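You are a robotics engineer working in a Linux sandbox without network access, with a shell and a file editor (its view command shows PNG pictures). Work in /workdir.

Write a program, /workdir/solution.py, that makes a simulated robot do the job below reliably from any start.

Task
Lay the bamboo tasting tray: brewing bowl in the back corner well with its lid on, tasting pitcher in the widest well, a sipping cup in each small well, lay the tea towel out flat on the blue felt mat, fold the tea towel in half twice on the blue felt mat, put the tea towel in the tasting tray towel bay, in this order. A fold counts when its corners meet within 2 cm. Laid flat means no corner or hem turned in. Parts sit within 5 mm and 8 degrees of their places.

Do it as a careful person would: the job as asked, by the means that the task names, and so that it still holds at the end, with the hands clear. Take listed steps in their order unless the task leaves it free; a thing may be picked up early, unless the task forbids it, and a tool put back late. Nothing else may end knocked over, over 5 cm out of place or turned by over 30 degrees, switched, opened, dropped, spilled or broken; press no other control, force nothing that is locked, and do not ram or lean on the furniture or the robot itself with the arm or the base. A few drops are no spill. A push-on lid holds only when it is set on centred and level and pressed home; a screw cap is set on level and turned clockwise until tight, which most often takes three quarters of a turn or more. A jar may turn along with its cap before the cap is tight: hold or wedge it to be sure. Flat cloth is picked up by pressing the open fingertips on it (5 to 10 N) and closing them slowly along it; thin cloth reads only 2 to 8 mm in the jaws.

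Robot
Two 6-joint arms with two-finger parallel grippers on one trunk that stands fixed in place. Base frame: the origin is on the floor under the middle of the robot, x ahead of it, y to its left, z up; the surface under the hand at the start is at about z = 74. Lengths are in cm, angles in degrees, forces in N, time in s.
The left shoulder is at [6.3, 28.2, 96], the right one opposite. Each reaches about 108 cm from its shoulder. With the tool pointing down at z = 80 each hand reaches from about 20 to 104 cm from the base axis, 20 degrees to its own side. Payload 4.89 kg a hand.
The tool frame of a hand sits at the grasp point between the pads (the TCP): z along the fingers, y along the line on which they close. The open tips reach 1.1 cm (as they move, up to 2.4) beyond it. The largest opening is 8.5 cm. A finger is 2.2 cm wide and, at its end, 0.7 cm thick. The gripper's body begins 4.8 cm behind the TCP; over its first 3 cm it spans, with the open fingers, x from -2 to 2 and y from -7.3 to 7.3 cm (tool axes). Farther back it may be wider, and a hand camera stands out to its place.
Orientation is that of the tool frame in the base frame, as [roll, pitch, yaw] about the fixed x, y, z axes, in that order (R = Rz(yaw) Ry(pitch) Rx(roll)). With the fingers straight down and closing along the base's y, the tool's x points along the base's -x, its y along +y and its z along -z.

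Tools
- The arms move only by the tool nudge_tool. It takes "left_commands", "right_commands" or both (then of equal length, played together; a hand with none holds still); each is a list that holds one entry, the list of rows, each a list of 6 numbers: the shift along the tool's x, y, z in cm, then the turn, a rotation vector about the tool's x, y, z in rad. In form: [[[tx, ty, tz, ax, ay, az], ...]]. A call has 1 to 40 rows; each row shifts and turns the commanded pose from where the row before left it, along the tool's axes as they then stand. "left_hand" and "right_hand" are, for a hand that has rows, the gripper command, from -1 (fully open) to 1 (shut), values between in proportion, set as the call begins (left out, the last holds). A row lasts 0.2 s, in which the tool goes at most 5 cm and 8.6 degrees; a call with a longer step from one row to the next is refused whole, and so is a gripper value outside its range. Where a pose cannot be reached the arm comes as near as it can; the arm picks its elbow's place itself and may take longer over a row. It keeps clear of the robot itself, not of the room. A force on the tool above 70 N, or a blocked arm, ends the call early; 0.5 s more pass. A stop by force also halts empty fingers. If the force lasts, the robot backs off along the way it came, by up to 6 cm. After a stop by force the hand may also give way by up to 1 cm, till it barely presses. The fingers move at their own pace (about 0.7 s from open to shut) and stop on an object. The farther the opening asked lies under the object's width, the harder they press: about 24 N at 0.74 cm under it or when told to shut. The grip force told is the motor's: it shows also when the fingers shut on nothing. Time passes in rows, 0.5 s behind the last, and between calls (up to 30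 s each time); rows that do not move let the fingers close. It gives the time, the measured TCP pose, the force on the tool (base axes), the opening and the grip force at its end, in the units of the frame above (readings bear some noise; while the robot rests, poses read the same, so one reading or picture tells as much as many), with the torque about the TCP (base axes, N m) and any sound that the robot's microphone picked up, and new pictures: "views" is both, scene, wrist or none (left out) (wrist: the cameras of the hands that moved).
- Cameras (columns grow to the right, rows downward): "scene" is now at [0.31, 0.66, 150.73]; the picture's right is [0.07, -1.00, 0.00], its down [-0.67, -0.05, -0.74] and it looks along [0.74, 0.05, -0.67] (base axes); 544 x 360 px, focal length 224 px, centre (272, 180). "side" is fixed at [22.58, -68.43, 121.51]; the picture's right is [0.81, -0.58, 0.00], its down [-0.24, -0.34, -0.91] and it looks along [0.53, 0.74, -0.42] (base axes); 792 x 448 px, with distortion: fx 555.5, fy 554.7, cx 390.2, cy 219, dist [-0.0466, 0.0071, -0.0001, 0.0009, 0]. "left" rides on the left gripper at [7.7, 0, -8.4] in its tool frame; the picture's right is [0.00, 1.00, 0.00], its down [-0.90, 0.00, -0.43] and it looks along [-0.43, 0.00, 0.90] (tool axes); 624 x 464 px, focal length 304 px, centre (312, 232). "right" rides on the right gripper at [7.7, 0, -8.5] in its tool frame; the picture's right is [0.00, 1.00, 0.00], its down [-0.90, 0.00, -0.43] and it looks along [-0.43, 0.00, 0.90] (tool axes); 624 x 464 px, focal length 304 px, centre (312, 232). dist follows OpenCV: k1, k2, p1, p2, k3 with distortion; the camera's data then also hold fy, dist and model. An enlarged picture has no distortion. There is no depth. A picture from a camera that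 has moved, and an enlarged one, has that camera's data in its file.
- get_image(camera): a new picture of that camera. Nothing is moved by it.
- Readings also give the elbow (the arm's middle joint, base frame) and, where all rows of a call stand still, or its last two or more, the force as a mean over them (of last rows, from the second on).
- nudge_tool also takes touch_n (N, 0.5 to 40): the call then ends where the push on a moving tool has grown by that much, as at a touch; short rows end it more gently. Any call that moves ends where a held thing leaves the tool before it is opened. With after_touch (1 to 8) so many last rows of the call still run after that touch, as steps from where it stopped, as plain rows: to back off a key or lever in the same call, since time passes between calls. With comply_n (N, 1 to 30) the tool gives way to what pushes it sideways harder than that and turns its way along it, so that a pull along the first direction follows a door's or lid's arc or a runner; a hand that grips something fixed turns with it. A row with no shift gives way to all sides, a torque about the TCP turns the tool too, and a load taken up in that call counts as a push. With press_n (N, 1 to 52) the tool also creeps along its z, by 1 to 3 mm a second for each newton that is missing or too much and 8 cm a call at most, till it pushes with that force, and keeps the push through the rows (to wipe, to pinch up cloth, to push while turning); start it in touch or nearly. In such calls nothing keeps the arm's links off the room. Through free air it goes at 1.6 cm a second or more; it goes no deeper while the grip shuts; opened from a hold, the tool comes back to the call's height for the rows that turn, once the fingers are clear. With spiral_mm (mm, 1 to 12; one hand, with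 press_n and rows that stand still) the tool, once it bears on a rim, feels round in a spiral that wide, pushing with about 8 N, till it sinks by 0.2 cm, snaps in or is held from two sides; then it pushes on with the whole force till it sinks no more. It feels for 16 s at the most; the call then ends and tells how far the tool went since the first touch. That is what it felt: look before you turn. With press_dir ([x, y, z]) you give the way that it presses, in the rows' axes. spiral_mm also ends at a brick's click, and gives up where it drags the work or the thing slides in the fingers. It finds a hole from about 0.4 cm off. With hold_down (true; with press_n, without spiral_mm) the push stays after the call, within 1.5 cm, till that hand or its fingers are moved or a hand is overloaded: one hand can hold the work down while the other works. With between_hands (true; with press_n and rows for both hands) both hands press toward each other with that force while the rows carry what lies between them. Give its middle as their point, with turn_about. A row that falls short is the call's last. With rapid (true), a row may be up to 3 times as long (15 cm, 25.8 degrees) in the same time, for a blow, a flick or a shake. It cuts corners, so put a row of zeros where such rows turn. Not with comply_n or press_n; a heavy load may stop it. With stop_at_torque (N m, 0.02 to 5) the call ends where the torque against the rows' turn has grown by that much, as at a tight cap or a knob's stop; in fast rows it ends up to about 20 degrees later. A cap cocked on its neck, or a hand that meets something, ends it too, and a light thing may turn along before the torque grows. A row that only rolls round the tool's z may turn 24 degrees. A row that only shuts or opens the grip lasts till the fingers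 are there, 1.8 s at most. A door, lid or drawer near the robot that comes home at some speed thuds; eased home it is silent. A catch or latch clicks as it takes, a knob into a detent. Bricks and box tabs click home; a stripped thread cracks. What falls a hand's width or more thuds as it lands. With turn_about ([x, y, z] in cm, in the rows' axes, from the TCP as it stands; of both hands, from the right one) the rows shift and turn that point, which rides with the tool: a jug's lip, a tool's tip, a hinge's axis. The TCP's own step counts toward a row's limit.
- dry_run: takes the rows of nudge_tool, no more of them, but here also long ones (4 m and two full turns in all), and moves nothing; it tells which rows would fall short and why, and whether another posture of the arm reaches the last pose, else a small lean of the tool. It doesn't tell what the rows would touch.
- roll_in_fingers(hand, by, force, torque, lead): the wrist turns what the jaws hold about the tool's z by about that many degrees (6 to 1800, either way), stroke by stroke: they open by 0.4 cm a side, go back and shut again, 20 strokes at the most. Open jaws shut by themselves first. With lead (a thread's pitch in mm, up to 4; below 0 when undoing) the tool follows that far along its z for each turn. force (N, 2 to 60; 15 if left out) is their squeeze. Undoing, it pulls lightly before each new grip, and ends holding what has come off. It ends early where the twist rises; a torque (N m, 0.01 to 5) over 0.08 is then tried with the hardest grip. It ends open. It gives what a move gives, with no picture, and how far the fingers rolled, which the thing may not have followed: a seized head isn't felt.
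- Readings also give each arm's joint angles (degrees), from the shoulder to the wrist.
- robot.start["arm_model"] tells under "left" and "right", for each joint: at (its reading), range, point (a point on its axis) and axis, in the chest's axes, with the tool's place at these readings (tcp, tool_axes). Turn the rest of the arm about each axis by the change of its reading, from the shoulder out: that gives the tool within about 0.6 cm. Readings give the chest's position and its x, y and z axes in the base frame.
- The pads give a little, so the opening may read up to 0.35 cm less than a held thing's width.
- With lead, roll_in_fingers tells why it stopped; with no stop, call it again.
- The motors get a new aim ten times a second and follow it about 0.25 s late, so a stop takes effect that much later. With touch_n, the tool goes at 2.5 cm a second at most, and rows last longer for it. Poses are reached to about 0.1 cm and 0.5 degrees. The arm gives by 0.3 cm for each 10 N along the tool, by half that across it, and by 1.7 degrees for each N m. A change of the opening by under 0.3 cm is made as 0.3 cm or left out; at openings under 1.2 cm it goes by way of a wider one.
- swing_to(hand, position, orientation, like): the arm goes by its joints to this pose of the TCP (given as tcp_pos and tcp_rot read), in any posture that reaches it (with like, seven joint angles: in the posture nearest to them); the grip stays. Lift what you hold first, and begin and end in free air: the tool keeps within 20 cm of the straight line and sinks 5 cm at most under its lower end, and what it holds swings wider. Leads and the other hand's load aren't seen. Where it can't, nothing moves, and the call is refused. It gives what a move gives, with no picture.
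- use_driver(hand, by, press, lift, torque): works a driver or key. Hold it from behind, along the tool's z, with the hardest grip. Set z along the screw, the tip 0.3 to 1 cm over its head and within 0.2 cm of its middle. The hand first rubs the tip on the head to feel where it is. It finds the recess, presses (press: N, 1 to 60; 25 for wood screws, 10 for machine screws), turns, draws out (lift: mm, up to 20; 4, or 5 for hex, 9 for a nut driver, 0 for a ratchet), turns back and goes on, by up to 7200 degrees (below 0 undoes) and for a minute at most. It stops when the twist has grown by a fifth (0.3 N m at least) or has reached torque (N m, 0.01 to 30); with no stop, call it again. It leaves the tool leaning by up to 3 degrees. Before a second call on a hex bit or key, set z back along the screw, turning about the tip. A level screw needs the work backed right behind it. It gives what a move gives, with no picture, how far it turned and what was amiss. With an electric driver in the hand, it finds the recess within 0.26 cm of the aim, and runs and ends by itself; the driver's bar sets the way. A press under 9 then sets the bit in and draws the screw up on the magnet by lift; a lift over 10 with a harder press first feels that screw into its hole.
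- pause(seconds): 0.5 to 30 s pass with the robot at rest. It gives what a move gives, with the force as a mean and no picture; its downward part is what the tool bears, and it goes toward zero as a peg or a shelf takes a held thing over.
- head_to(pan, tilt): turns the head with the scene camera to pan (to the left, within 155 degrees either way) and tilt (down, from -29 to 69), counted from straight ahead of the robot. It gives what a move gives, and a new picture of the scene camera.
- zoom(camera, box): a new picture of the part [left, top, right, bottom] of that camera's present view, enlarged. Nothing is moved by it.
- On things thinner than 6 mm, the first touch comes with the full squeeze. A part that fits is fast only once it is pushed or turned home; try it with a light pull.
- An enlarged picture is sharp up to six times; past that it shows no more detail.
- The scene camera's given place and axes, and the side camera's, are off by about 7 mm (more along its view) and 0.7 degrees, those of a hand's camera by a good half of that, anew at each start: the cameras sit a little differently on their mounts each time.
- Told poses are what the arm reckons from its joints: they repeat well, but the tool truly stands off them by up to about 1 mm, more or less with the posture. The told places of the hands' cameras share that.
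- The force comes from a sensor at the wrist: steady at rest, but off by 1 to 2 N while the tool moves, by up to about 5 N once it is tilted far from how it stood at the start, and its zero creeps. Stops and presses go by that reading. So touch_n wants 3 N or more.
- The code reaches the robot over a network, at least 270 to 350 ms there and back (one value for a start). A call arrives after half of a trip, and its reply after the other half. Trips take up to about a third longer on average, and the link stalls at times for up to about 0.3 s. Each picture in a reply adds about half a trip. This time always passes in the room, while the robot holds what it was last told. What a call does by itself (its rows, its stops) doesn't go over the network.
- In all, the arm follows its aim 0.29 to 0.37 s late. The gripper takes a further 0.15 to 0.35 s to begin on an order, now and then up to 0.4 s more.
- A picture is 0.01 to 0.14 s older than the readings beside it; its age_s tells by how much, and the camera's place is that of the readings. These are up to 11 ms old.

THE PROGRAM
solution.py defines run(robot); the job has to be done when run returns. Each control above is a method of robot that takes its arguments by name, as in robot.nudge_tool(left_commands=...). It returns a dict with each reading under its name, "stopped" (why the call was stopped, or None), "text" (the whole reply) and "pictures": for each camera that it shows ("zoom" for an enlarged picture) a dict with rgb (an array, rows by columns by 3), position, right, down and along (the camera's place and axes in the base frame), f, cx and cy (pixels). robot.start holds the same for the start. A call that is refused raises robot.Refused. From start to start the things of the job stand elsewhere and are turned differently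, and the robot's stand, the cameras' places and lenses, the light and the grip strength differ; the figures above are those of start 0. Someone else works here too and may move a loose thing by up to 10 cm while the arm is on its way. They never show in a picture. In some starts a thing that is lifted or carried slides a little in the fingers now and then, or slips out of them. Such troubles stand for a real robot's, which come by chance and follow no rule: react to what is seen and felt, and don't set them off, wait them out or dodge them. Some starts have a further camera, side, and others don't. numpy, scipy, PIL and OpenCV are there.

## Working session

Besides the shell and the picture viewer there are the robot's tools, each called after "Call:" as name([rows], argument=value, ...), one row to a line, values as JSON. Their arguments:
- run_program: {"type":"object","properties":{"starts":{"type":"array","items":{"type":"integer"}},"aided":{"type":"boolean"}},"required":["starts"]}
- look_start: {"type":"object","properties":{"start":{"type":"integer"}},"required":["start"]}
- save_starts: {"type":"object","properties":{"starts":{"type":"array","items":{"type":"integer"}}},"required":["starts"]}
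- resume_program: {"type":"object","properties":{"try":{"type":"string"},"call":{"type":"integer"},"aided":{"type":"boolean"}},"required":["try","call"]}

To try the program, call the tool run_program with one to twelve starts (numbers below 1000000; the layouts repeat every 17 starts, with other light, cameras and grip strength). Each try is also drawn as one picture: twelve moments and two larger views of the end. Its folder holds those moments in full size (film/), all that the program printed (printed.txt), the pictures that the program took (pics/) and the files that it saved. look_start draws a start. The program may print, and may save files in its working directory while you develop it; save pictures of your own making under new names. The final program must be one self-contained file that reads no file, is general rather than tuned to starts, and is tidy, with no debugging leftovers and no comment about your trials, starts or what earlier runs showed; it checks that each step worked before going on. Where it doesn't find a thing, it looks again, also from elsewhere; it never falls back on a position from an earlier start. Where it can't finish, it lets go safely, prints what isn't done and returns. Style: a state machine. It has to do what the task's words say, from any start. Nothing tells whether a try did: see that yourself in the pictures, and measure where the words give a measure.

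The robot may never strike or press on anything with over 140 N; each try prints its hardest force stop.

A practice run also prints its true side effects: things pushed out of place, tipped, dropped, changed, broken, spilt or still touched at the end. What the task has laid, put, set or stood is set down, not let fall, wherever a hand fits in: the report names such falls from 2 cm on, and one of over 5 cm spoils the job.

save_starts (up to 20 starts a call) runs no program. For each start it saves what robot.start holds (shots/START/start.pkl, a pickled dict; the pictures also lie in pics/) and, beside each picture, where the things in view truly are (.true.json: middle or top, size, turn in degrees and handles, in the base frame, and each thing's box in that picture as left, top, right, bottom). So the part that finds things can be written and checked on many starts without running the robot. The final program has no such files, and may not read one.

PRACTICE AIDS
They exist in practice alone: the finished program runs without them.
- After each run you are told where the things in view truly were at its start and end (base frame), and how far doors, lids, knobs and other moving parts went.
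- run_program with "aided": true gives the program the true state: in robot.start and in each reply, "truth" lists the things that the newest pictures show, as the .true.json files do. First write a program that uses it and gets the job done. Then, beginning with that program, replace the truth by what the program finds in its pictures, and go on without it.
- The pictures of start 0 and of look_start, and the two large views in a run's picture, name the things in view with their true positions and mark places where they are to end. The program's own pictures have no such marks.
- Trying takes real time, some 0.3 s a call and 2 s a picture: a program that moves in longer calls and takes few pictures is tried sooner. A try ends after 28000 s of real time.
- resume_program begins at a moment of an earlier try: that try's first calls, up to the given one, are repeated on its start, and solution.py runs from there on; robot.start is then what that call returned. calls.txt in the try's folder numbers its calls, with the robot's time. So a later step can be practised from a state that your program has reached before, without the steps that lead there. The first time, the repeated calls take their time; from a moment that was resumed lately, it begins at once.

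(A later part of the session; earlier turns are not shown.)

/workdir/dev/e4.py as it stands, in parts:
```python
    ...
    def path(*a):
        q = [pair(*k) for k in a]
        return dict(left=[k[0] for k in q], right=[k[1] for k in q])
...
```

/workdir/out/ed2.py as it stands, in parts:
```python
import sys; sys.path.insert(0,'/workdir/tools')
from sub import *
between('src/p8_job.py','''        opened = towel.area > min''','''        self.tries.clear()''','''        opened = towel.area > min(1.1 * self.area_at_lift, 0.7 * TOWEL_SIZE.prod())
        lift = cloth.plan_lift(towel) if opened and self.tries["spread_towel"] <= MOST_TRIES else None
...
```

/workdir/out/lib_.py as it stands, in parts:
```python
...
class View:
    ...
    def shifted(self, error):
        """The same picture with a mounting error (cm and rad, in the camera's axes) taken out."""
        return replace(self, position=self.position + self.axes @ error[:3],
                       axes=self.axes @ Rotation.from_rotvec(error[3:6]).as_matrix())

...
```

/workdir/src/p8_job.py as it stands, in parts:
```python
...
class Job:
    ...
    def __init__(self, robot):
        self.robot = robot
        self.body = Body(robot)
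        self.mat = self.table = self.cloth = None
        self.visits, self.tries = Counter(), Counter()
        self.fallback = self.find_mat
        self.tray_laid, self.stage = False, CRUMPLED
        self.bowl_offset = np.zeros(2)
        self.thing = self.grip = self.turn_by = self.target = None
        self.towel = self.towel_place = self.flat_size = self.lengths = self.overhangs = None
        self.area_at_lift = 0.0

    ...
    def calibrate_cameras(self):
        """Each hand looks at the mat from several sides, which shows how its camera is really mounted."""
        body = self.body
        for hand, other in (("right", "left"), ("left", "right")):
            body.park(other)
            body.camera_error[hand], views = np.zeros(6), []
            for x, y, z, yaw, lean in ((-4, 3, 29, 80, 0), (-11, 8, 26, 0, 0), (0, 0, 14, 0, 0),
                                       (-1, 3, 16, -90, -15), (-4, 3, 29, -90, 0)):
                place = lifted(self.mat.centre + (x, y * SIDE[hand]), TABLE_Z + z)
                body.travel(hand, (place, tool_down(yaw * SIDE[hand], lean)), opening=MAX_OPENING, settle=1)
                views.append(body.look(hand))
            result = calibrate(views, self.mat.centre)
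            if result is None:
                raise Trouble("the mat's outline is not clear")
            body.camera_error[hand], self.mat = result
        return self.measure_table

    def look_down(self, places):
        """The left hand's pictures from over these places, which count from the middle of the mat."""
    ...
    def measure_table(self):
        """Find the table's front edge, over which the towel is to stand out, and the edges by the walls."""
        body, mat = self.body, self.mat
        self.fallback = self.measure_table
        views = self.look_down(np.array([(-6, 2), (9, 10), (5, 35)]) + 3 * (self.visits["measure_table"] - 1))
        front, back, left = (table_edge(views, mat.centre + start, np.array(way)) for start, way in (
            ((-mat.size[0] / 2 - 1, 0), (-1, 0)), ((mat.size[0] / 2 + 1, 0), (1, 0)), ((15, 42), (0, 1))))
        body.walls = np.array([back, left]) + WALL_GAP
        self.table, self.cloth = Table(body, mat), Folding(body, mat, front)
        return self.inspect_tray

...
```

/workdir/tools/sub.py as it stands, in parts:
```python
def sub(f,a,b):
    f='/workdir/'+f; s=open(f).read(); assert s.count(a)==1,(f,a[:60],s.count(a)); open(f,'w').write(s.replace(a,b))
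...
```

```bash
cd /workdir && cat > out/ed.py <<'E'
import sys; sys.path.insert(0,'/workdir/tools')
from sub import *
f='src/p8_job.py'
sub(f,'''            body.camera_error[hand], self.mat = result
''','''            body.camera_error[hand], self.mat = result
            self.mat_views += [view.shifted(body.camera_error[hand]) for view in views]
''')
sub(f,'''        self.visits, self.tries = Counter(), Counter()
''','''        self.mat_views = []
        self.visits, self.tries = Counter(), Counter()
''')
sub(f,'''        views = self.look_down(np.array([(-6, 2), (9, 10), (5, 35)]) + 3 * (self.visits["measure_table"] - 1))
''','''        views = self.mat_views + self.look_down(np.array([(-1, 16), (13, 41)]) - 4 * self.visits["measure_table"])
''')
E
python3 out/ed.py && cp dev/x.py dev/x036.py && tools/exp.sh dev/h.py dev/x.py
```

```text
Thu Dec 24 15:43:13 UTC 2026
```

Call:
run_program(starts=[73,74,75,76,77,78,79,80,81,82,83,84], aided=true)

```text
start 73: the program ran to its end; ended at 682 s after 317 calls; force stops 0; side effects: none; picture: runs/037_start73/film.png
truly, at the start (base frame, cm): bamboo tasting tray middle [73.3, 36.4, 75.1], turned -94.0 degrees; brewing bowl middle [97.3, 47.7, 76.4], turned 16.0 degrees; tasting pitcher middle [94.0, 28.0, 76.4], turned 0.0 degrees; sipping cup middle [91.6, 17.1, 75.4], turned 4.0 degrees; sipping cup middle [100.4, 19.0, 75.4], turned 5.0 degrees; brewing bowl lid middle [97.5, 35.9, 75.3], turned 3.0 degrees; tea towel middle [77.4, -31.9, 75.4], its own corners [[80.0, -33.5, 74.1], [85.5, -37.3, 74.1], [72.6, -39.1, 74.1], [66.9, -22.2, 74.7]], 37% lying open; blue felt mat top [81.0, -5.5, 74.4], turned -90.0 degrees; tasting tray towel bay top [72.8, 29.6, 74.6], turned -94.0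 degrees
truly, at the end (base frame, cm): bamboo tasting tray middle [73.1, 36.3, 75.1], turned -95.0 degrees; brewing bowl middle [79.2, 49.4, 77.7], turned 31.0 degrees; tasting pitcher middle [78.7, 42.7, 77.7], turned -8.0 degrees; sipping cup middle [69.3, 50.1, 76.7], turned 3.0 degrees; sipping cup middle [68.7, 43.5, 76.7], turned 64.0 degrees; brewing bowl lid middle [79.2, 49.4, 80.8], turned 18.0 degrees; tea towel middle [71.9, 28.6, 75.1], its own corners [[64.4, 23.5, 75.2], [63.7, 23.8, 75.1], [63.4, 24.1, 74.7], [64.9, 24.9, 74.7]], 26% lying open; blue felt mat top [81.0, -5.5, 74.4], turned -90.0 degrees; tasting tray towel bay top [72.6, 29.5, 74.6], turned -95.0 degrees

start 74: the program ran to its end; ended at 1020 s after 453 calls; force stops 0; side effects: none; picture: runs/037_start74/film.png
truly, at the start (base frame, cm): bamboo tasting tray middle [72.8, 34.3, 75.1], turned -91.0 degrees; brewing bowl middle [97.0, 44.5, 76.4], turned -24.0 degrees; tasting pitcher middle [93.6, 26.7, 76.4], turned 4.0 degrees; sipping cup middle [89.1, 18.6, 75.4], turned -23.0 degrees; sipping cup middle [103.5, 18.4, 75.4], turned -5.0 degrees; brewing bowl lid middle [95.8, 35.2, 75.3], turned 4.0 degrees; tea towel middle [77.4, -31.9, 75.4], its own corners [[80.0, -33.5, 74.1], [85.5, -37.3, 74.1], [72.6, -39.1, 74.1], [66.9, -22.2, 74.7]], 37% lying open; blue felt mat top [81.0, -5.5, 74.4], turned -90.0 degrees; tasting tray towel bay top [72.6, 27.5, 74.6], turned -91.0 degrees; bamboo size sign middle [74.0, -56.0, 80.9], turned -85.0 degrees; folded green t-shirt middle [74.3, -55.7, 77.1], turned -89.0 degrees; folded green t-shirt middle [75.4, -56.4, 75.0], turned -91.0 degrees; lacquer tray middle [94.5, -55.0, 74.6], turned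 -90.0 degrees
truly, at the end (base frame, cm): bamboo tasting tray middle [72.8, 34.3, 75.1], turned -91.0 degrees; brewing bowl middle [78.0, 47.9, 77.7], turned -9.0 degrees; tasting pitcher middle [77.8, 41.0, 77.7], turned -2.0 degrees; sipping cup middle [67.9, 48.0, 76.7], turned -37.0 degrees; sipping cup middle [67.8, 41.3, 76.7], turned 84.0 degrees; brewing bowl lid middle [77.9, 47.9, 80.8], turned 3.0 degrees; tea towel middle [78.8, -5.4, 74.7], its own corners [[63.3, -11.6, 74.5], [65.3, -12.0, 74.6], [94.2, -10.4, 75.5], [92.8, -11.0, 75.3]], 50% lying open; blue felt mat top [81.0, -5.5, 74.4], turned -90.0 degrees; tasting tray towel bay top [72.6, 27.5, 74.6], turned -91.0 degrees

start 75: the program ran to its end; ended at 688 s after 309 calls; force stops 0; side effects: pressed on wally+ with the arm or base; picture: runs/037_start75/film.png
truly, at the start (base frame, cm): bamboo tasting tray middle [74.0, 35.4, 75.1], turned -88.0 degrees; brewing bowl middle [92.3, 44.0, 76.4], turned 4.0 degrees; tasting pitcher middle [91.5, 27.5, 76.4], turned -6.0 degrees; sipping cup middle [90.3, 15.4, 75.4], turned -2.0 degrees; sipping cup middle [104.9, 16.1, 75.4], turned 22.0 degrees; brewing bowl lid middle [94.0, 35.7, 75.3], turned -6.0 degrees; tea towel middle [77.4, -31.9, 75.4], its own corners [[80.0, -33.5, 74.1], [85.5, -37.3, 74.1], [72.6, -39.1, 74.1], [66.9, -22.2, 74.7]], 37% lying open; blue felt mat top [81.0, -5.5, 74.4], turned -90.0 degrees; tasting tray towel bay top [74.2, 28.6, 74.6], turned -88.0 degrees; bamboo size sign middle [74.0, -56.0, 80.9], turned -85.0 degrees; folded green t-shirt middle [74.3, -55.7, 77.1], turned -89.0 degrees; folded green t-shirt middle [75.4, -56.4, 75.0], turned -91.0 degrees
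truly, at the end (base frame, cm): bamboo tasting tray middle [74.0, 35.4, 75.1], turned -89.0 degrees; brewing bowl middle [78.4, 49.2, 77.7], turned -11.0 degrees; tasting pitcher middle [78.7, 42.4, 77.7], turned 4.0 degrees; sipping cup middle [68.6, 49.0, 76.7], turned -1.0 degrees; sipping cup middle [68.8, 42.2, 76.7], turned 110.0 degrees; brewing bowl lid middle [78.3, 49.3, 80.8], turned -6.0 degrees; tea towel middle [73.3, 27.9, 75.0], its own corners [[66.1, 21.3, 74.8], [67.3, 21.0, 74.9], [67.2, 21.0, 74.7], [66.9, 21.2, 75.3]], 26% lying open; blue felt mat top [81.0, -5.5, 74.4], turned -90.0 degrees; tasting tray towel bay top [74.2, 28.6, 74.6], turned -89.0 degrees

start 76: the program ran to its end; ended at 686 s after 319 calls; force stops 0; side effects: none; picture: runs/037_start76/film.png
truly, at the start (base frame, cm): bamboo tasting tray middle [74.0, 32.0, 75.1], turned -90.0 degrees; brewing bowl middle [96.0, 47.1, 76.4], turned -3.0 degrees; tasting pitcher middle [91.9, 27.1, 76.4], turned -2.0 degrees; sipping cup middle [91.3, 14.8, 75.4], turned -3.0 degrees; sipping cup middle [100.4, 12.9, 75.4], turned 26.0 degrees; brewing bowl lid middle [92.5, 35.7, 75.3], turned 27.0 degrees; tea towel middle [77.4, -31.9, 75.4], its own corners [[80.0, -33.5, 74.1], [85.5, -37.3, 74.1], [72.6, -39.1, 74.1], [66.9, -22.2, 74.7]], 37% lying open; blue felt mat top [81.0, -5.5, 74.4], turned -90.0 degrees; tasting tray towel bay top [74.0, 25.2, 74.6], turned -90.0 degrees; bamboo size sign middle [74.0, -56.0, 80.9], turned -85.0 degrees; folded green t-shirt middle [74.3, -55.7, 77.1], turned -89.0 degrees; folded green t-shirt middle [75.4, -56.4, 75.0], turned -91.0 degrees
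truly, at the end (base frame, cm): bamboo tasting tray middle [74.0, 32.0, 75.1], turned -90.0 degrees; brewing bowl middle [78.9, 45.6, 77.7], turned -3.0 degrees; tasting pitcher middle [79.0, 38.7, 77.7], turned 8.0 degrees; sipping cup middle [69.0, 45.5, 76.7], turned -16.0 degrees; sipping cup middle [69.0, 39.0, 76.7], turned 96.0 degrees; brewing bowl lid middle [78.7, 45.4, 80.8], turned -7.0 degrees; tea towel middle [73.7, 24.2, 75.1], its own corners [[66.6, 17.9, 74.9], [67.1, 17.7, 74.9], [67.0, 17.5, 74.7], [67.6, 17.7, 75.4]], 26% lying open; blue felt mat top [81.0, -5.5, 74.4], turned -90.0 degrees; tasting tray towel bay top [74.0, 25.2, 74.6], turned -90.0 degrees

start 77: the program ran to its end; ended at 984 s after 438 calls; force stops 0; side effects: none; picture: runs/037_start77/film.png
truly, at the start (base frame, cm): bamboo tasting tray middle [74.6, 33.8, 75.1], turned -89.0 degrees; brewing bowl middle [97.5, 47.7, 76.4], turned -1.0 degrees; tasting pitcher middle [94.3, 27.3, 76.4], turned -4.0 degrees; sipping cup middle [91.3, 14.4, 75.4], turned -11.0 degrees; sipping cup middle [101.4, 19.7, 75.4], turned -2.0 degrees; brewing bowl lid middle [91.2, 39.7, 75.3], turned 1.0 degrees; tea towel middle [77.4, -31.9, 75.4], its own corners [[80.0, -33.5, 74.1], [85.5, -37.3, 74.1], [72.6, -39.1, 74.1], [66.9, -22.2, 74.7]], 37% lying open; blue felt mat top [81.0, -5.5, 74.4], turned -90.0 degrees; tasting tray towel bay top [74.7, 27.0, 74.6], turned -89.0 degrees
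truly, at the end (base frame, cm): bamboo tasting tray middle [74.5, 33.8, 75.1], turned -89.0 degrees; brewing bowl middle [79.1, 47.7, 77.7], turned 13.0 degrees; tasting pitcher middle [79.3, 40.7, 77.7], turned 1.0 degrees; sipping cup middle [69.1, 47.2, 76.7], turned -4.0 degrees; sipping cup middle [69.3, 40.5, 76.7], turned 43.0 degrees; brewing bowl lid middle [79.1, 47.7, 80.8], turned -30.0 degrees; tea towel middle [75.9, -1.6, 75.1], its own corners [[78.7, -4.0, 74.5], [90.7, -14.4, 74.6], [74.6, -4.1, 74.5], [62.9, 11.4, 74.5]], 66% lying open; blue felt mat top [81.0, -5.5, 74.4], turned -90.0 degrees; tasting tray towel bay top [74.7, 27.0, 74.6], turned -89.0 degrees

start 78: the program ran to its end; ended at 695 s after 333 calls; force stops 0; side effects: none; picture: runs/037_start78/film.png
truly, at the start (base frame, cm): bamboo tasting tray middle [72.3, 32.0, 75.1], turned -94.0 degrees; brewing bowl middle [94.5, 45.7, 76.4], turned 5.0 degrees; tasting pitcher middle [90.5, 24.4, 76.4], turned -9.0 degrees; sipping cup middle [89.6, 16.9, 75.4], turned -2.0 degrees; sipping cup middle [99.0, 15.8, 75.4], turned 11.0 degrees; brewing bowl lid middle [96.7, 35.4, 75.3], turned -15.0 degrees; tea towel middle [77.4, -31.9, 75.4], its own corners [[80.0, -33.5, 74.1], [85.5, -37.3, 74.1], [72.6, -39.1, 74.1], [66.9, -22.2, 74.7]], 37% lying open; blue felt mat top [81.0, -5.5, 74.4], turned -90.0 degrees; tasting tray towel bay top [71.8, 25.2, 74.6], turned -94.0 degrees
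truly, at the end (base frame, cm): bamboo tasting tray middle [72.2, 32.0, 75.1], turned -94.0 degrees; brewing bowl middle [78.2, 45.2, 77.7], turned 4.0 degrees; tasting pitcher middle [77.7, 38.5, 77.7], turned -3.0 degrees; sipping cup middle [68.4, 46.0, 76.7], turned -33.0 degrees; sipping cup middle [68.0, 39.1, 76.7], turned 89.0 degrees; brewing bowl lid middle [78.1, 45.1, 80.8], turned -6.0 degrees; tea towel middle [70.9, 24.8, 75.0], its own corners [[63.8, 19.0, 75.3], [63.4, 18.8, 75.2], [63.5, 18.7, 75.1], [64.0, 18.5, 74.9]], 26% lying open; blue felt mat top [81.0, -5.5, 74.4], turned -90.0 degrees; tasting tray towel bay top [71.7, 25.2, 74.6], turned -94.0 degrees

start 79: the program ran to its end; ended at 966 s after 429 calls; force stops 0; side effects: none; picture: runs/037_start79/film.png
truly, at the start (base frame, cm): bamboo tasting tray middle [73.4, 36.6, 75.1], turned -89.0 degrees; brewing bowl middle [98.4, 43.9, 76.4], turned 2.0 degrees; tasting pitcher middle [94.1, 27.2, 76.4], turned -5.0 degrees; sipping cup middle [90.1, 15.4, 75.4], turned -16.0 degrees; sipping cup middle [102.1, 9.8, 75.4], turned -13.0 degrees; brewing bowl lid middle [90.5, 35.5, 75.3], turned 1.0 degrees; tea towel middle [77.4, -31.9, 75.4], its own corners [[80.0, -33.5, 74.1], [85.5, -37.3, 74.1], [72.6, -39.1, 74.1], [66.9, -22.2, 74.7]], 37% lying open; blue felt mat top [81.0, -5.5, 74.4], turned -90.0 degrees; tasting tray towel bay top [73.6, 29.8, 74.6], turned -89.0 degrees; bamboo size sign middle [74.0, -56.0, 80.9], turned -85.0 degrees; folded green t-shirt middle [74.3, -55.7, 77.1], turned -89.0 degrees; folded green t-shirt middle [75.4, -56.4, 75.0], turned -91.0 degrees
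truly, at the end (base frame, cm): bamboo tasting tray middle [73.4, 36.6, 75.1], turned -89.0 degrees; brewing bowl middle [78.1, 50.4, 77.7], turned 17.0 degrees; tasting pitcher middle [78.2, 43.6, 77.7], turned 1.0 degrees; sipping cup middle [68.2, 50.0, 76.7], turned -23.0 degrees; sipping cup middle [68.3, 43.4, 76.7], turned 47.0 degrees; brewing bowl lid middle [78.0, 50.5, 80.8], turned -15.0 degrees; tea towel middle [72.5, -7.0, 75.0], its own corners [[63.5, -10.2, 74.5], [79.6, 2.6, 75.3], [76.4, 9.1, 74.8], [84.3, -16.4, 74.5]], 53% lying open; blue felt mat top [81.0, -5.5, 74.4], turned -90.0 degrees; tasting tray towel bay top [73.6, 29.8, 74.6], turned -89.0 degrees; bamboo size sign middle [74.0, -56.0, 80.9], turned -85.0 degrees

start 80: the program ran to its end; ended at 617 s after 295 calls; force stops 0; side effects: none; picture: runs/037_start80/film.png
truly, at the start (base frame, cm): bamboo tasting tray middle [74.0, 30.4, 75.1], turned -93.0 degrees; brewing bowl middle [97.6, 45.5, 76.4], turned 23.0 degrees; tasting pitcher middle [90.8, 27.0, 76.4], turned 7.0 degrees; sipping cup middle [90.7, 15.9, 75.4], turned 9.0 degrees; sipping cup middle [101.3, 6.0, 75.4], turned 34.0 degrees; brewing bowl lid middle [95.9, 34.7, 75.3], turned 1.0 degrees; tea towel middle [77.4, -31.9, 75.4], its own corners [[80.0, -33.5, 74.1], [85.5, -37.3, 74.1], [72.6, -39.1, 74.1], [66.9, -22.2, 74.7]], 37% lying open; blue felt mat top [81.0, -5.5, 74.4], turned -90.0 degrees; tasting tray towel bay top [73.6, 23.7, 74.6], turned -93.0 degrees; bamboo size sign middle [74.0, -56.0, 80.9], turned -85.0 degrees; folded green t-shirt middle [74.3, -55.7, 77.1], turned -89.0 degrees; folded green t-shirt middle [75.4, -56.4, 75.0], turned -91.0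 degrees
truly, at the end (base frame, cm): bamboo tasting tray middle [74.0, 30.4, 75.1], turned -93.0 degrees; brewing bowl middle [79.7, 43.9, 77.7], turned 38.0 degrees; tasting pitcher middle [79.3, 37.0, 77.7], turned -4.0 degrees; sipping cup middle [69.7, 44.2, 76.7], turned 14.0 degrees; sipping cup middle [69.3, 37.4, 76.7], turned 115.0 degrees; brewing bowl lid middle [79.7, 43.9, 80.8], turned 16.0 degrees; tea towel middle [73.3, 22.8, 75.0], its own corners [[66.5, 16.3, 75.0], [66.8, 16.1, 74.9], [66.8, 16.0, 74.7], [67.4, 16.1, 75.3]], 26% lying open; blue felt mat top [81.0, -5.5, 74.4], turned -90.0 degrees; tasting tray towel bay top [73.6, 23.7, 74.6], turned -93.0 degrees

start 81: the program ran to its end; ended at 1091 s after 496 calls; force stops 0; side effects: none; picture: runs/037_start81/film.png
truly, at the start (base frame, cm): bamboo tasting tray middle [73.9, 32.3, 75.1], turned -85.0 degrees; brewing bowl middle [92.6, 45.8, 76.4], turned 20.0 degrees; tasting pitcher middle [90.8, 25.4, 76.4], turned 8.0 degrees; sipping cup middle [91.0, 14.0, 75.4], turned 32.0 degrees; sipping cup middle [99.7, 19.5, 75.4], turned -18.0 degrees; brewing bowl lid middle [94.6, 36.0, 75.3], turned -13.0 degrees; tea towel middle [77.4, -31.9, 75.4], its own corners [[80.0, -33.5, 74.1], [85.5, -37.3, 74.1], [72.6, -39.1, 74.1], [66.9, -22.2, 74.7]], 37% lying open; blue felt mat top [81.0, -5.5, 74.4], turned -90.0 degrees; tasting tray towel bay top [74.4, 25.5, 74.6], turned -85.0 degrees
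truly, at the end (base frame, cm): bamboo tasting tray middle [73.9, 32.3, 75.1], turned -85.0 degrees; brewing bowl middle [77.7, 46.3, 77.7], turned 20.0 degrees; tasting pitcher middle [78.3, 39.6, 77.7], turned 3.0 degrees; sipping cup middle [67.9, 45.4, 76.7], turned 31.0 degrees; sipping cup middle [68.3, 38.6, 76.7], turned 29.0 degrees; brewing bowl lid middle [77.7, 46.3, 80.8], turned -13.0 degrees; tea towel middle [79.2, 0.0, 75.2], its own corners [[90.9, -13.8, 74.5], [87.4, -2.0, 74.6], [64.8, 5.3, 74.5], [85.1, -3.3, 75.5]], 42% lying open; blue felt mat top [81.0, -5.5, 74.4], turned -90.0 degrees; tasting tray towel bay top [74.4, 25.5, 74.6], turned -85.0 degrees

start 82: the program ran to its end; ended at 1157 s after 500 calls; force stops 0; side effects: none; picture: runs/037_start82/film.png
truly, at the start (base frame, cm): bamboo tasting tray middle [72.4, 36.4, 75.1], turned -92.0 degrees; brewing bowl middle [93.6, 48.6, 76.4], turned 34.0 degrees; tasting pitcher middle [94.4, 27.0, 76.4], turned 0.0 degrees; sipping cup middle [88.9, 19.9, 75.4], turned -2.0 degrees; sipping cup middle [101.8, 10.7, 75.4], turned 26.0 degrees; brewing bowl lid middle [96.1, 37.6, 75.3], turned 14.0 degrees; tea towel middle [77.4, -31.9, 75.4], its own corners [[80.0, -33.5, 74.1], [85.5, -37.3, 74.1], [72.6, -39.1, 74.1], [66.9, -22.2, 74.7]], 37% lying open; blue felt mat top [81.0, -5.5, 74.4], turned -90.0 degrees; tasting tray towel bay top [72.1, 29.6, 74.6], turned -92.0 degrees; bamboo size sign middle [74.0, -56.0, 80.9], turned -85.0 degrees
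truly, at the end (base frame, cm): bamboo tasting tray middle [72.4, 36.4, 75.1], turned -92.0 degrees; brewing bowl middle [77.8, 49.8, 77.7], turned 34.0 degrees; tasting pitcher middle [77.6, 43.0, 77.7], turned -6.0 degrees; sipping cup middle [68.0, 50.1, 76.7], turned -17.0 degrees; sipping cup middle [67.6, 43.4, 76.7], turned 117.0 degrees; brewing bowl lid middle [77.8, 49.7, 80.8], turned 29.0 degrees; tea towel middle [69.9, 1.2, 75.9], its own corners [[72.7, -6.3, 74.5], [72.9, -3.4, 74.5], [75.5, -5.9, 74.5], [74.4, -3.0, 76.2]], 19% lying open; blue felt mat top [81.0, -5.5, 74.4], turned -90.0 degrees; tasting tray towel bay top [72.1, 29.6, 74.6], turned -92.0 degrees

start 83: the program ran to its end; ended at 917 s after 421 calls; force stops 0; side effects: none; picture: runs/037_start83/film.png
truly, at the start (base frame, cm): bamboo tasting tray middle [74.5, 31.7, 75.1], turned -92.0 degrees; brewing bowl middle [91.9, 49.5, 76.4], turned 23.0 degrees; tasting pitcher middle [90.9, 27.7, 76.4], turned -5.0 degrees; sipping cup middle [90.9, 19.9, 75.4], turned -17.0 degrees; sipping cup middle [102.3, 14.4, 75.4], turned -4.0 degrees; brewing bowl lid middle [91.9, 38.4, 75.3], turned 27.0 degrees; tea towel middle [77.4, -31.9, 75.4], its own corners [[80.0, -33.5, 74.1], [85.5, -37.3, 74.1], [72.6, -39.1, 74.1], [66.9, -22.2, 74.7]], 37% lying open; blue felt mat top [81.0, -5.5, 74.4], turned -90.0 degrees; tasting tray towel bay top [74.3, 24.9, 74.6], turned -92.0 degrees; bamboo size sign middle [74.0, -56.0, 80.9], turned -85.0 degrees; folded green t-shirt middle [74.3, -55.7, 77.1], turned -89.0 degrees
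truly, at the end (base frame, cm): bamboo tasting tray middle [74.5, 31.7, 75.1], turned -92.0 degrees; brewing bowl middle [79.8, 45.1, 77.7], turned 24.0 degrees; tasting pitcher middle [79.6, 38.5, 77.7], turned -3.0 degrees; sipping cup middle [69.9, 45.4, 76.7], turned -45.0 degrees; sipping cup middle [69.8, 38.7, 76.7], turned 70.0 degrees; brewing bowl lid middle [79.7, 45.0, 80.8], turned 8.0 degrees; tea towel middle [74.3, -5.5, 75.2], its own corners [[62.1, 12.0, 75.1], [79.5, -4.0, 74.7], [78.7, -25.1, 74.5], [80.3, -2.8, 74.5]], 46% lying open; blue felt mat top [81.0, -5.5, 74.4], turned -90.0 degrees; tasting tray towel bay top [74.3, 24.9, 74.6], turned -92.0 degrees

start 84: the program ran to its end; ended at 897 s after 412 calls; force stops 0; side effects: none; picture: runs/037_start84/film.png
truly, at the start (base frame, cm): bamboo tasting tray middle [72.1, 30.2, 75.1], turned -92.0 degrees; brewing bowl middle [94.3, 45.8, 76.4], turned -1.0 degrees; tasting pitcher middle [90.1, 26.1, 76.4], turned -25.0 degrees; sipping cup middle [90.1, 14.0, 75.4], turned -12.0 degrees; sipping cup middle [102.8, 13.1, 75.4], turned 21.0 degrees; brewing bowl lid middle [95.5, 36.0, 75.3], turned 27.0 degrees; tea towel middle [77.4, -31.9, 75.4], its own corners [[80.0, -33.5, 74.1], [85.5, -37.3, 74.1], [72.6, -39.1, 74.1], [66.9, -22.2, 74.7]], 37% lying open; blue felt mat top [81.0, -5.5, 74.4], turned -90.0 degrees; tasting tray towel bay top [72.0, 23.4, 74.6], turned -92.0 degrees; bamboo size sign middle [74.0, -56.0, 80.9], turned -85.0 degrees; folded green t-shirt middle [74.3, -55.7, 77.1], turned -89.0 degrees; folded green t-shirt middle [75.4, -56.4, 75.0], turned -91.0 degrees
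truly, at the end (base frame, cm): bamboo tasting tray middle [72.2, 30.6, 75.1], turned -92.0 degrees; brewing bowl middle [77.5, 44.0, 77.7], turned -1.0 degrees; tasting pitcher middle [77.3, 37.2, 77.7], turned -1.0 degrees; sipping cup middle [67.6, 44.2, 76.7], turned 32.0 degrees; sipping cup middle [67.4, 37.5, 76.7], turned 97.0 degrees; brewing bowl lid middle [77.5, 44.0, 80.8], turned 27.0 degrees; tea towel middle [75.0, -2.6, 75.0], its own corners [[66.8, -18.4, 74.6], [90.7, -11.9, 74.5], [83.0, -2.2, 74.8], [63.0, 4.0, 74.5]], 64% lying open; blue felt mat top [81.0, -5.5, 74.4], turned -90.0 degrees; tasting tray towel bay top [72.0, 23.8, 74.6], turned -92.0 degrees
```

```bash
cd /workdir; python3 tools/s.py 037; cat tools/s.py
```

```text
73: V1 e58.5 [115.2  59.5] spread(18.4x20.7 .74 g6.7) spread(772 z6.3) fold_o(778 z5.7) slide_(30.1x13.3 .98 g0.9) o2.9,3.3 fold_a(27.8x13.4 .97 g0.6) c[0.24,0.24] push_s(15.4x13.9 .98 g0.5) o3.2,3.9 stow_s(13.1x13.9 .94 g1.5) c[0.35,0.45] hang:g2.6 laid:g2.5 rel:g2.2 pat:g1.7 <inspect_towel: no free way for the arm> <inspect_towel: no free way for the arm> <inspect_towel: no free way for the arm> <inspect_towel: no free way for the arm> <inspect_towel: no free way for the arm> <inspect_towel: no free way for the arm> <inspect_towel: no free way for the arm> <inspect_towel: no free way for the arm> <inspect_towel: no free way for the arm> <inspect_towel: no free way for the arm> <inspect_towel: no free way for the arm> <inspect_towel: no free way for the arm> <inspect_towel: no free way for the arm> <inspect_towel: no free way for the arm> <inspect_towel: no free way for the arm> <inspect_towel: no free way for the arm> <inspect_towel: no free way for the arm> <inspect_towel: no free way for the arm> <inspect_towel: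 no free way for the arm> <inspect_towel: no free way for the arm> <inspect_towel: no free way for the arm> <inspect_towel: no free way for the arm> <inspect_towel: no free way for the arm> <inspect_towel: no free way for the arm> <inspect_towel: no free way for the arm> <inspect_towel: no free way for the arm> <inspect_towel: no free way for the arm> <inspect_towel: no free way for the arm> <inspect_towel: no free way for the arm> <inspect_towel: no free way for the arm> <inspect_towel: no free way for the arm> <inspect_towel: no free way for the arm> <inspect_towel: no free way for the arm> <inspect_towel: no free way for the arm> <inspect_towel: no free way for the arm> <inspect_towel: no free way for the arm> <inspect_towel: no free way for the arm> <inspect_towel: no free way for the arm> <inspect_towel: no free way for the arm> <inspect_towel: no free way for the arm> <inspect_towel: no free way for the arm> <inspect_towel: no free way for the arm> <inspect_towel: no free way for the arm> <inspect_towel: no free way for the arm> <inspect_towel: no free way for the arm> <inspect_towel: no free way for the arm> <inspect_towel: no free way for the arm> <inspect_towel: no free way for the arm> <inspect_towel: no free way for the arm> <inspect_towel: no free way for the arm> <inspect_towel: no free way for the arm> <inspect_towel: no free way for the arm> <inspect_towel: no free way for the arm> <inspect_towel: no free way for the arm> <inspect_towel: no free way for the arm> <inspect_towel: no free way for the arm> <inspect_towel: no free way for the arm> <inspect_towel: no free way for the arm> <inspect_towel: no free way for the arm> <inspect_towel: no free way for the arm> <inspect_towel: no free way for the arm> <inspect_towel: no free way for the arm> <inspect_towel: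 no free way for the arm> <Not done: put it in the bay>
74: V1 e58.5 [115.1  59.6] spread(18.3x20.9 .74 g6.7) fold_o(804 z5.2) slide_(28.0x14.8 .97 g1.1) o3.6,3.1 fold_a(27.4x14.9 .96 g2.1) c[0.25,0.25] push_s(14.4x14.7 .99 g2.2) o4.0,3.9 stow_s(12.6x15.0 .92 g2.2) c[0.4,0.4] hang:g2.2 laid:g2.3 rel:g1.9 pat:g2.0 inspec(14.1x14.6 .98 g2.0) || t653 spread(14.1x14.6 .98 g2.0) SHAKE spread(516 z7.3) spread(570 z6.6) <spread_towel: stopped in row 18 (right hand): the held thing lef> spread(22.6x12.1 .68 g3.8) SHAKE spread(17.0x33.3 .57 g4.4) spread(536 z6.5) fold_o(767 z5.6) spread(31.2x13.8 .94 g2.0) <Not done: lay the towel out flat on the mat; fold the towel in h>
75: V1 e58.4 [115.1  59.5] spread(18.2x20.9 .73 g6.7) fold_o(805 z5.3) slide_(28.1x14.6 .97 g0.8) o3.4,3.0 fold_a(27.1x14.8 .96 g1.3) c[0.26,0.26] push_s(14.3x14.8 .98 g1.2) o3.6,3.9 stow_s(11.5x15.1 .96 g1.3) <stow_square: the fingers did not catch all layers> o3.7,3.9 stow_s(11.2x15.1 .95 g1.2) c[0.38,0.38] hang:g1.6 laid:g1.6 rel:g1.2 pat:g1.2 <inspect_towel: no free way for the arm> <inspect_towel: no free way for the arm> <inspect_towel: no free way for the arm> <inspect_towel: no free way for the arm> <inspect_towel: no free way for the arm> <inspect_towel: no free way for the arm> <inspect_towel: no free way for the arm> <inspect_towel: no free way for the arm> <inspect_towel: no free way for the arm> <inspect_towel: no free way for the arm> <inspect_towel: no free way for the arm> <inspect_towel: no free way for the arm> <inspect_towel: no free way for the arm> <inspect_towel: no free way for the arm> <inspect_towel: no free way for the arm> <inspect_towel: no free way for the arm> <inspect_towel: no free way for the arm> <inspect_towel: no free way for the arm> <inspect_towel: no free way for the arm> <inspect_towel: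 no free way for the arm> <inspect_towel: no free way for the arm> <inspect_towel: no free way for the arm> <inspect_towel: no free way for the arm> <inspect_towel: no free way for the arm> <inspect_towel: no free way for the arm> <inspect_towel: no free way for the arm> <inspect_towel: no free way for the arm> <inspect_towel: no free way for the arm> <inspect_towel: no free way for the arm> <inspect_towel: no free way for the arm> <inspect_towel: no free way for the arm> <inspect_towel: no free way for the arm> <inspect_towel: no free way for the arm> <inspect_towel: no free way for the arm> <inspect_towel: no free way for the arm> <inspect_towel: no free way for the arm> <inspect_towel: no free way for the arm> <inspect_towel: no free way for the arm> <inspect_towel: no free way for the arm> <inspect_towel: no free way for the arm> <inspect_towel: no free way for the arm> <inspect_towel: no free way for the arm> <inspect_towel: no free way for the arm> <inspect_towel: no free way for the arm> <inspect_towel: no free way for the arm> <inspect_towel: no free way for the arm> <inspect_towel: no free way for the arm> <inspect_towel: no free way for the arm> <inspect_towel: no free way for the arm> <inspect_towel: no free way for the arm> <inspect_towel: no free way for the arm> <inspect_towel: no free way for the arm> <inspect_towel: no free way for the arm> <inspect_towel: no free way for the arm> <inspect_towel: no free way for the arm> <inspect_towel: no free way for the arm> <inspect_towel: no free way for the arm> <inspect_towel: no free way for the arm> <inspect_towel: no free way for the arm> <inspect_towel: no free way for the arm> <inspect_towel: no free way for the arm> <inspect_towel: no free way for the arm> <inspect_towel: no free way for the arm> <Not done: put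 it in the bay>
76: V0 e58.4 [115.   59.4] <carry_thing: stopped in row 5 (left hand): the held thing left t> spread(18.3x20.8 .74 g6.7) fold_o(799 z5.3) slide_(28.0x14.6 .98 g0.8) o3.4,3.1 fold_a(27.1x14.7 .96 g1.3) c[0.23,0.23] push_s(14.2x14.7 .98 g1.2) o3.7,4.0 stow_s(11.1x14.9 .96 g1.3) c[0.36,0.4] hang:g1.3 laid:g1.3 rel:g1.2 pat:g1.1 <inspect_towel: no free way for the arm> <inspect_towel: no free way for the arm> <inspect_towel: no free way for the arm> <inspect_towel: no free way for the arm> <inspect_towel: no free way for the arm> <inspect_towel: no free way for the arm> <inspect_towel: no free way for the arm> <inspect_towel: no free way for the arm> <inspect_towel: no free way for the arm> <inspect_towel: no free way for the arm> <inspect_towel: no free way for the arm> <inspect_towel: no free way for the arm> <inspect_towel: no free way for the arm> <inspect_towel: no free way for the arm> <inspect_towel: no free way for the arm> <inspect_towel: no free way for the arm> <inspect_towel: no free way for the arm> <inspect_towel: no free way for the arm> <inspect_towel: no free way for the arm> <inspect_towel: no free way for the arm> <inspect_towel: no free way for the arm> <inspect_towel: no free way for the arm> <inspect_towel: no free way for the arm> <inspect_towel: no free way for the arm> <inspect_towel: no free way for the arm> <inspect_towel: no free way for the arm> <inspect_towel: no free way for the arm> <inspect_towel: no free way for the arm> <inspect_towel: no free way for the arm> <inspect_towel: no free way for the arm> <inspect_towel: no free way for the arm> <inspect_towel: no free way for the arm> <inspect_towel: no free way for the arm> <inspect_towel: no free way for the arm> <inspect_towel: no free way for the arm> <inspect_towel: no free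 way for the arm> <inspect_towel: no free way for the arm> <inspect_towel: no free way for the arm> <inspect_towel: no free way for the arm> <inspect_towel: no free way for the arm> <inspect_towel: no free way for the arm> <inspect_towel: no free way for the arm> <inspect_towel: no free way for the arm> <inspect_towel: no free way for the arm> <inspect_towel: no free way for the arm> <inspect_towel: no free way for the arm> <inspect_towel: no free way for the arm> <inspect_towel: no free way for the arm> <inspect_towel: no free way for the arm> <inspect_towel: no free way for the arm> <inspect_towel: no free way for the arm> <inspect_towel: no free way for the arm> <inspect_towel: no free way for the arm> <inspect_towel: no free way for the arm> <inspect_towel: no free way for the arm> <inspect_towel: no free way for the arm> <inspect_towel: no free way for the arm> <inspect_towel: no free way for the arm> <inspect_towel: no free way for the arm> <inspect_towel: no free way for the arm> <inspect_towel: no free way for the arm> <inspect_towel: no free way for the arm> <inspect_towel: no free way for the arm> <inspect_towel: no free way for the arm> <Not done: put it in the bay>
77: V1 e58.5 [115.3  59.6] spread(18.2x20.9 .73 g6.7) fold_o(802 z5.4) slide_(28.1x14.7 .98 g0.7) o3.1,2.9 fold_a(27.4x14.8 .95 g1.3) c[0.23,0.26] push_s(14.3x14.8 .98 g1.5) o3.9,3.9 stow_s(10.7x14.9 .97 g1.6) c[0.4,0.43] hang:g1.5 laid:g1.6 rel:g1.3 pat:g1.3 inspec(14.3x14.7 .97 g1.3) || t700 spread(14.3x14.7 .97 g1.3) SHAKE spread(36.5x17.3 .57 g7.2) spread(526 z6.9) spread(521 z7.2) <spread_towel: the fingers did not catch the towel> spread(29.1x26.8 .64 g0) <spread_towel: the fingers did not catch the towel> spread(28.7x26.5 .66 g0) SHAKE spread(519 z7.3) <Not done: lay the towel out flat on the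 mat; fold the towel in h>
78: V1 e58.4 [115.   59.6] spread(18.2x20.8 .74 g6.7) spread(709 z7.1) fold_o(780 z6.6) slide_(30.1x13.8 .96 g0.8) o2.9,3.3 fold_a(28.1x13.8 .96 g0.8) <fold_again: the fingers did not catch all layers> o2.9,3.3 fold_a(27.3x13.8 .97 g0.8) c[0.24,0.24] push_s(15.3x13.8 .99 g1.1) o3.6,3.2 stow_s(14.1x14.2 .92 g1.1) c[0.41,0.41] hang:g0.8 laid:g0.9 rel:g0.8 pat:g0.7 <inspect_towel: no free way for the arm> <inspect_towel: no free way for the arm> <inspect_towel: no free way for the arm> <inspect_towel: no free way for the arm> <inspect_towel: no free way for the arm> <inspect_towel: no free way for the arm> <inspect_towel: no free way for the arm> <inspect_towel: no free way for the arm> <inspect_towel: no free way for the arm> <inspect_towel: no free way for the arm> <inspect_towel: no free way for the arm> <inspect_towel: no free way for the arm> <inspect_towel: no free way for the arm> <inspect_towel: no free way for the arm> <inspect_towel: no free way for the arm> <inspect_towel: no free way for the arm> <inspect_towel: no free way for the arm> <inspect_towel: no free way for the arm> <inspect_towel: no free way for the arm> <inspect_towel: no free way for the arm> <inspect_towel: no free way for the arm> <inspect_towel: no free way for the arm> <inspect_towel: no free way for the arm> <inspect_towel: no free way for the arm> <inspect_towel: no free way for the arm> <inspect_towel: no free way for the arm> <inspect_towel: no free way for the arm> <inspect_towel: no free way for the arm> <inspect_towel: no free way for the arm> <inspect_towel: no free way for the arm> <inspect_towel: no free way for the arm> <inspect_towel: no free way for the arm> <inspect_towel: no free way for the arm> <inspect_towel: no free way for the arm> <inspect_towel: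 no free way for the arm> <inspect_towel: no free way for the arm> <inspect_towel: no free way for the arm> <inspect_towel: no free way for the arm> <inspect_towel: no free way for the arm> <inspect_towel: no free way for the arm> <inspect_towel: no free way for the arm> <inspect_towel: no free way for the arm> <inspect_towel: no free way for the arm> <inspect_towel: no free way for the arm> <inspect_towel: no free way for the arm> <inspect_towel: no free way for the arm> <inspect_towel: no free way for the arm> <inspect_towel: no free way for the arm> <inspect_towel: no free way for the arm> <inspect_towel: no free way for the arm> <inspect_towel: no free way for the arm> <inspect_towel: no free way for the arm> <inspect_towel: no free way for the arm> <inspect_towel: no free way for the arm> <inspect_towel: no free way for the arm> <inspect_towel: no free way for the arm> <inspect_towel: no free way for the arm> <inspect_towel: no free way for the arm> <inspect_towel: no free way for the arm> <inspect_towel: no free way for the arm> <inspect_towel: no free way for the arm> <inspect_towel: no free way for the arm> <Not done: put it in the bay>
79: V2 e58.5 [115.   59.7] spread(18.2x21.0 .73 g6.7) fold_o(788 z5.5) slide_(28.0x14.8 .97 g0.7) o3.2,3.1 fold_a(27.6x14.8 .96 g0.7) c[0.29,0.29] push_s(14.4x15.0 .97 g1.6) o4.3,4.1 stow_s(13.0x15.0 .92 g1.9) c[0.39,0.44] hang:g1.3 laid:g1.3 rel:g1.6 pat:g1.3 inspec(14.2x14.8 .97 g1.3) || t688 spread(14.2x14.7 .97 g1.3) <spread_towel: the fingers did not catch the towel> spread(14.3x14.8 .96 g1.4) SHAKE spread(26.4x16.9 .66 g1.8) spread(19.7x26.8 .78 g3.2) spread(19.2x27.8 .80 g7.6) <spread_towel: the fingers did not catch the towel> spread(19.1x26.9 .81 g7.9) <spread_towel: the fingers did not catch the towel> spread(18.9x27.0 .82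 g7.3) <Not done: lay the towel out flat on the mat; fold the towel in h>
80: V0 e58.5 [115.2  59.6] spread(18.3x20.9 .73 g6.7) fold_o(802 z5.3) slide_(28.0x14.5 .98 g0.8) o3.4,3.1 fold_a(27.0x14.7 .96 g1.2) c[0.26,0.29] push_s(14.2x14.8 .99 g1.0) o3.8,3.7 stow_s(11.9x15.0 .96 g1.2) c[0.38,0.45] hang:g0.8 laid:g1.0 rel:g1.0 pat:g1.0 <inspect_towel: no free way for the arm> <inspect_towel: no free way for the arm> <inspect_towel: no free way for the arm> <inspect_towel: no free way for the arm> <inspect_towel: no free way for the arm> <inspect_towel: no free way for the arm> <inspect_towel: no free way for the arm> <inspect_towel: no free way for the arm> <inspect_towel: no free way for the arm> <inspect_towel: no free way for the arm> <inspect_towel: no free way for the arm> <inspect_towel: no free way for the arm> <inspect_towel: no free way for the arm> <inspect_towel: no free way for the arm> <inspect_towel: no free way for the arm> <inspect_towel: no free way for the arm> <inspect_towel: no free way for the arm> <inspect_towel: no free way for the arm> <inspect_towel: no free way for the arm> <inspect_towel: no free way for the arm> <inspect_towel: no free way for the arm> <inspect_towel: no free way for the arm> <inspect_towel: no free way for the arm> <inspect_towel: no free way for the arm> <inspect_towel: no free way for the arm> <inspect_towel: no free way for the arm> <inspect_towel: no free way for the arm> <inspect_towel: no free way for the arm> <inspect_towel: no free way for the arm> <inspect_towel: no free way for the arm> <inspect_towel: no free way for the arm> <inspect_towel: no free way for the arm> <inspect_towel: no free way for the arm> <inspect_towel: no free way for the arm> <inspect_towel: no free way for the arm> <inspect_towel: no free way for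 the arm> <inspect_towel: no free way for the arm> <inspect_towel: no free way for the arm> <inspect_towel: no free way for the arm> <inspect_towel: no free way for the arm> <inspect_towel: no free way for the arm> <inspect_towel: no free way for the arm> <inspect_towel: no free way for the arm> <inspect_towel: no free way for the arm> <inspect_towel: no free way for the arm> <inspect_towel: no free way for the arm> <inspect_towel: no free way for the arm> <inspect_towel: no free way for the arm> <inspect_towel: no free way for the arm> <inspect_towel: no free way for the arm> <inspect_towel: no free way for the arm> <inspect_towel: no free way for the arm> <inspect_towel: no free way for the arm> <inspect_towel: no free way for the arm> <inspect_towel: no free way for the arm> <inspect_towel: no free way for the arm> <inspect_towel: no free way for the arm> <inspect_towel: no free way for the arm> <inspect_towel: no free way for the arm> <inspect_towel: no free way for the arm> <inspect_towel: no free way for the arm> <inspect_towel: no free way for the arm> <inspect_towel: no free way for the arm> <inspect_towel: no free way for the arm> <Not done: put it in the bay>
81: V2 e58.6 [115.2  59.7] spread(18.3x20.8 .73 g6.7) <spread_towel: the fingers did not catch the towel> spread(18.4x20.6 .75 g8.1) spread(26.9x25.4 .56 g3.1) fold_o(781 z6.0) slide_(29.9x13.8 .96 g4.2) o3.4,3.5 fold_a(28.1x13.7 .95 g3.7) c[0.16,0.35] <fold_again: stopped in row 14 (left hand): the held thing left t> spread(17.2x14.2 .78 g8.1) SHAKE spread(13.4x29.8 .69 g4.2) spread(23.2x31.5 .68 g3.9) fold_o(793 z5.9) slide_(27.9x14.8 .97 g1.5) o3.3,3.1 fold_a(27.2x14.8 .94 g3.5) c[0.23,0.23] push_s(14.5x14.8 .97 g2.5) o3.5,4.5 stow_s(12.8x15.1 .90 g2.8) c[0.39,0.43] hang:g2.1 laid:g2.1 rel:g2.5 pat:g2.5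 inspec(14.5x14.6 .97 g2.5) || t1037 spread(14.4x14.8 .96 g2.5) SHAKE spread(32.4x16.3 .61 g2.8) <Not done: lay the towel out flat on the mat; fold the towel in h>
82: V1 e58.4 [115.   59.5] spread(18.4x20.6 .74 g6.7) fold_o(799 z5.2) slide_(28.0x14.5 .98 g0.7) o3.5,3.3 fold_a(27.0x14.7 .96 g1.3) c[0.25,0.25] push_s(14.2x14.9 .98 g1.4) o3.8,4.0 stow_s(11.3x15.2 .93 g1.4) c[0.4,0.4] hang:g1.7 laid:g1.7 rel:g1.5 pat:g1.4 inspec(14.0x14.7 .97 g1.4) || t680 spread(13.9x14.7 .98 g1.4) SHAKE spread(15.5x30.3 .76 g7.2) spread(15.1x29.4 .87 g8.2) SHAKE spread(15.0x30.3 .75 g8.5) spread(29.1x27.3 .59 g7.1) fold_o(794 z6.4) slide_(29.9x13.5 .96 g2.1) o3.3,3.2 fold_a(28.1x13.5 .96 g2.2) c[0.25,0.28] spread(15.3x15.6 .88 g5.4) SHAKE spread(12.6x15.8 .72 g4.1) <Not done: lay the towel out flat on the mat; fold the towel in h>
83: V1 e58.5 [115.1  59.5] spread(18.4x20.8 .74 g6.7) fold_o(785 z5.9) slide_(28.1x14.8 .97 g0.7) o3.5,3.2 fold_a(27.8x14.7 .94 g2.1) c[0.23,0.23] push_s(14.4x14.8 .98 g1.4) o3.9,4.2 stow_s(10.6x14.8 .97 g1.6) c[0.35,0.41] hang:g1.7 laid:g1.7 rel:g1.4 pat:g1.5 inspec(14.5x14.5 .98 g1.5) || t650 spread(14.5x14.6 .98 g1.5) SHAKE spread(20.0x36.7 .67 g6.4) spread(569 z6.6) spread(544 z6.6) <spread_towel: the fingers did not catch the towel> spread(542 z6.6) <spread_towel: the fingers did not catch the towel> spread(556 z6.7) SHAKE spread(14.4x39.2 .63 g1.5) <Not done: lay the towel out flat on the mat; fold the towel in h>
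84: V2 e58.6 [115.4  59.7] spread(18.3x20.8 .73 g6.7) fold_o(806 z5.2) slide_(28.1x14.5 .98 g1.0) o3.4,3.2 fold_a(26.8x14.8 .96 g1.2) c[0.24,0.24] push_s(14.2x14.8 .98 g0.9) o3.8,4.0 stow_s(11.5x14.9 .96 g1.1) c[0.41,0.41] hang:g1.2 laid:g1.3 rel:g1.1 pat:g1.1 inspec(14.0x14.6 .98 g1.1) || t660 spread(14.0x14.6 .98 g1.1) SHAKE spread(13.3x15.8 .74 g5.8) <spread_towel: the fingers did not catch the towel> spread(12.8x15.1 .74 g5.9) <spread_towel: the fingers did not catch the towel> spread(13.7x14.8 .74 g6.6) spread(511 z7.4) <spread_towel: no free way for the arm> spread(510 z7.4) <spread_towel: no free way for the arm> spread(509 z7.4) <Not done: lay the towel out flat on the mat; fold the towel in h>
#!/usr/bin/env python3
"""one line per start: states with area/gap"""
import sys,re,glob
run=sys.argv[1]
for d in sorted(glob.glob(f'/workdir/runs/{run}_start*'),key=lambda d:int(d.split('start')[1])):
    out=[]
    try: L=open(d+'/log.txt').read().split('\n')
    except OSError: L=['PRINT '+l for l in open(d+'/printed.txt').read().split('\n') if l]
    for l in L:
        l=l.replace('np.float64','')
        m=re.match(r'LOOK \d+ (\w+) area (\d+) \[.*?\] \S+ \[\s*([\d.]+)\s+([\d.]+)\s*\] fill (\S+) (\w+) max (\S+) (\S+) (\S+)',l)
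        if m:
            st,a,sx,sy,fill,wh,g,op,tz=m.groups()
            if int(a) in range(270,292) and not out[1:]: continue
            out.append(f"{st[:6]}({a} z{tz[1:]})" if int(a)>500 else f"{st[:6]}({float(sx):.1f}x{float(sy):.1f} {fill[1:]} g{g})")
        elif l.startswith('VARIANT'): out.append('V'+l[8:])
        elif l.startswith('PRINT'): out.append('<'+l[6:70]+'>')
        elif l.startswith('CLAMP'): out.append('c'+l[6:l.index(']')+1].replace(' ',''))
        elif l.startswith('CRASH'): out.append('CRASH')
        elif l.startswith('NOTE'): out.append(l[5:])
    print(d.split('start')[1]+':',' '.join(out))
```

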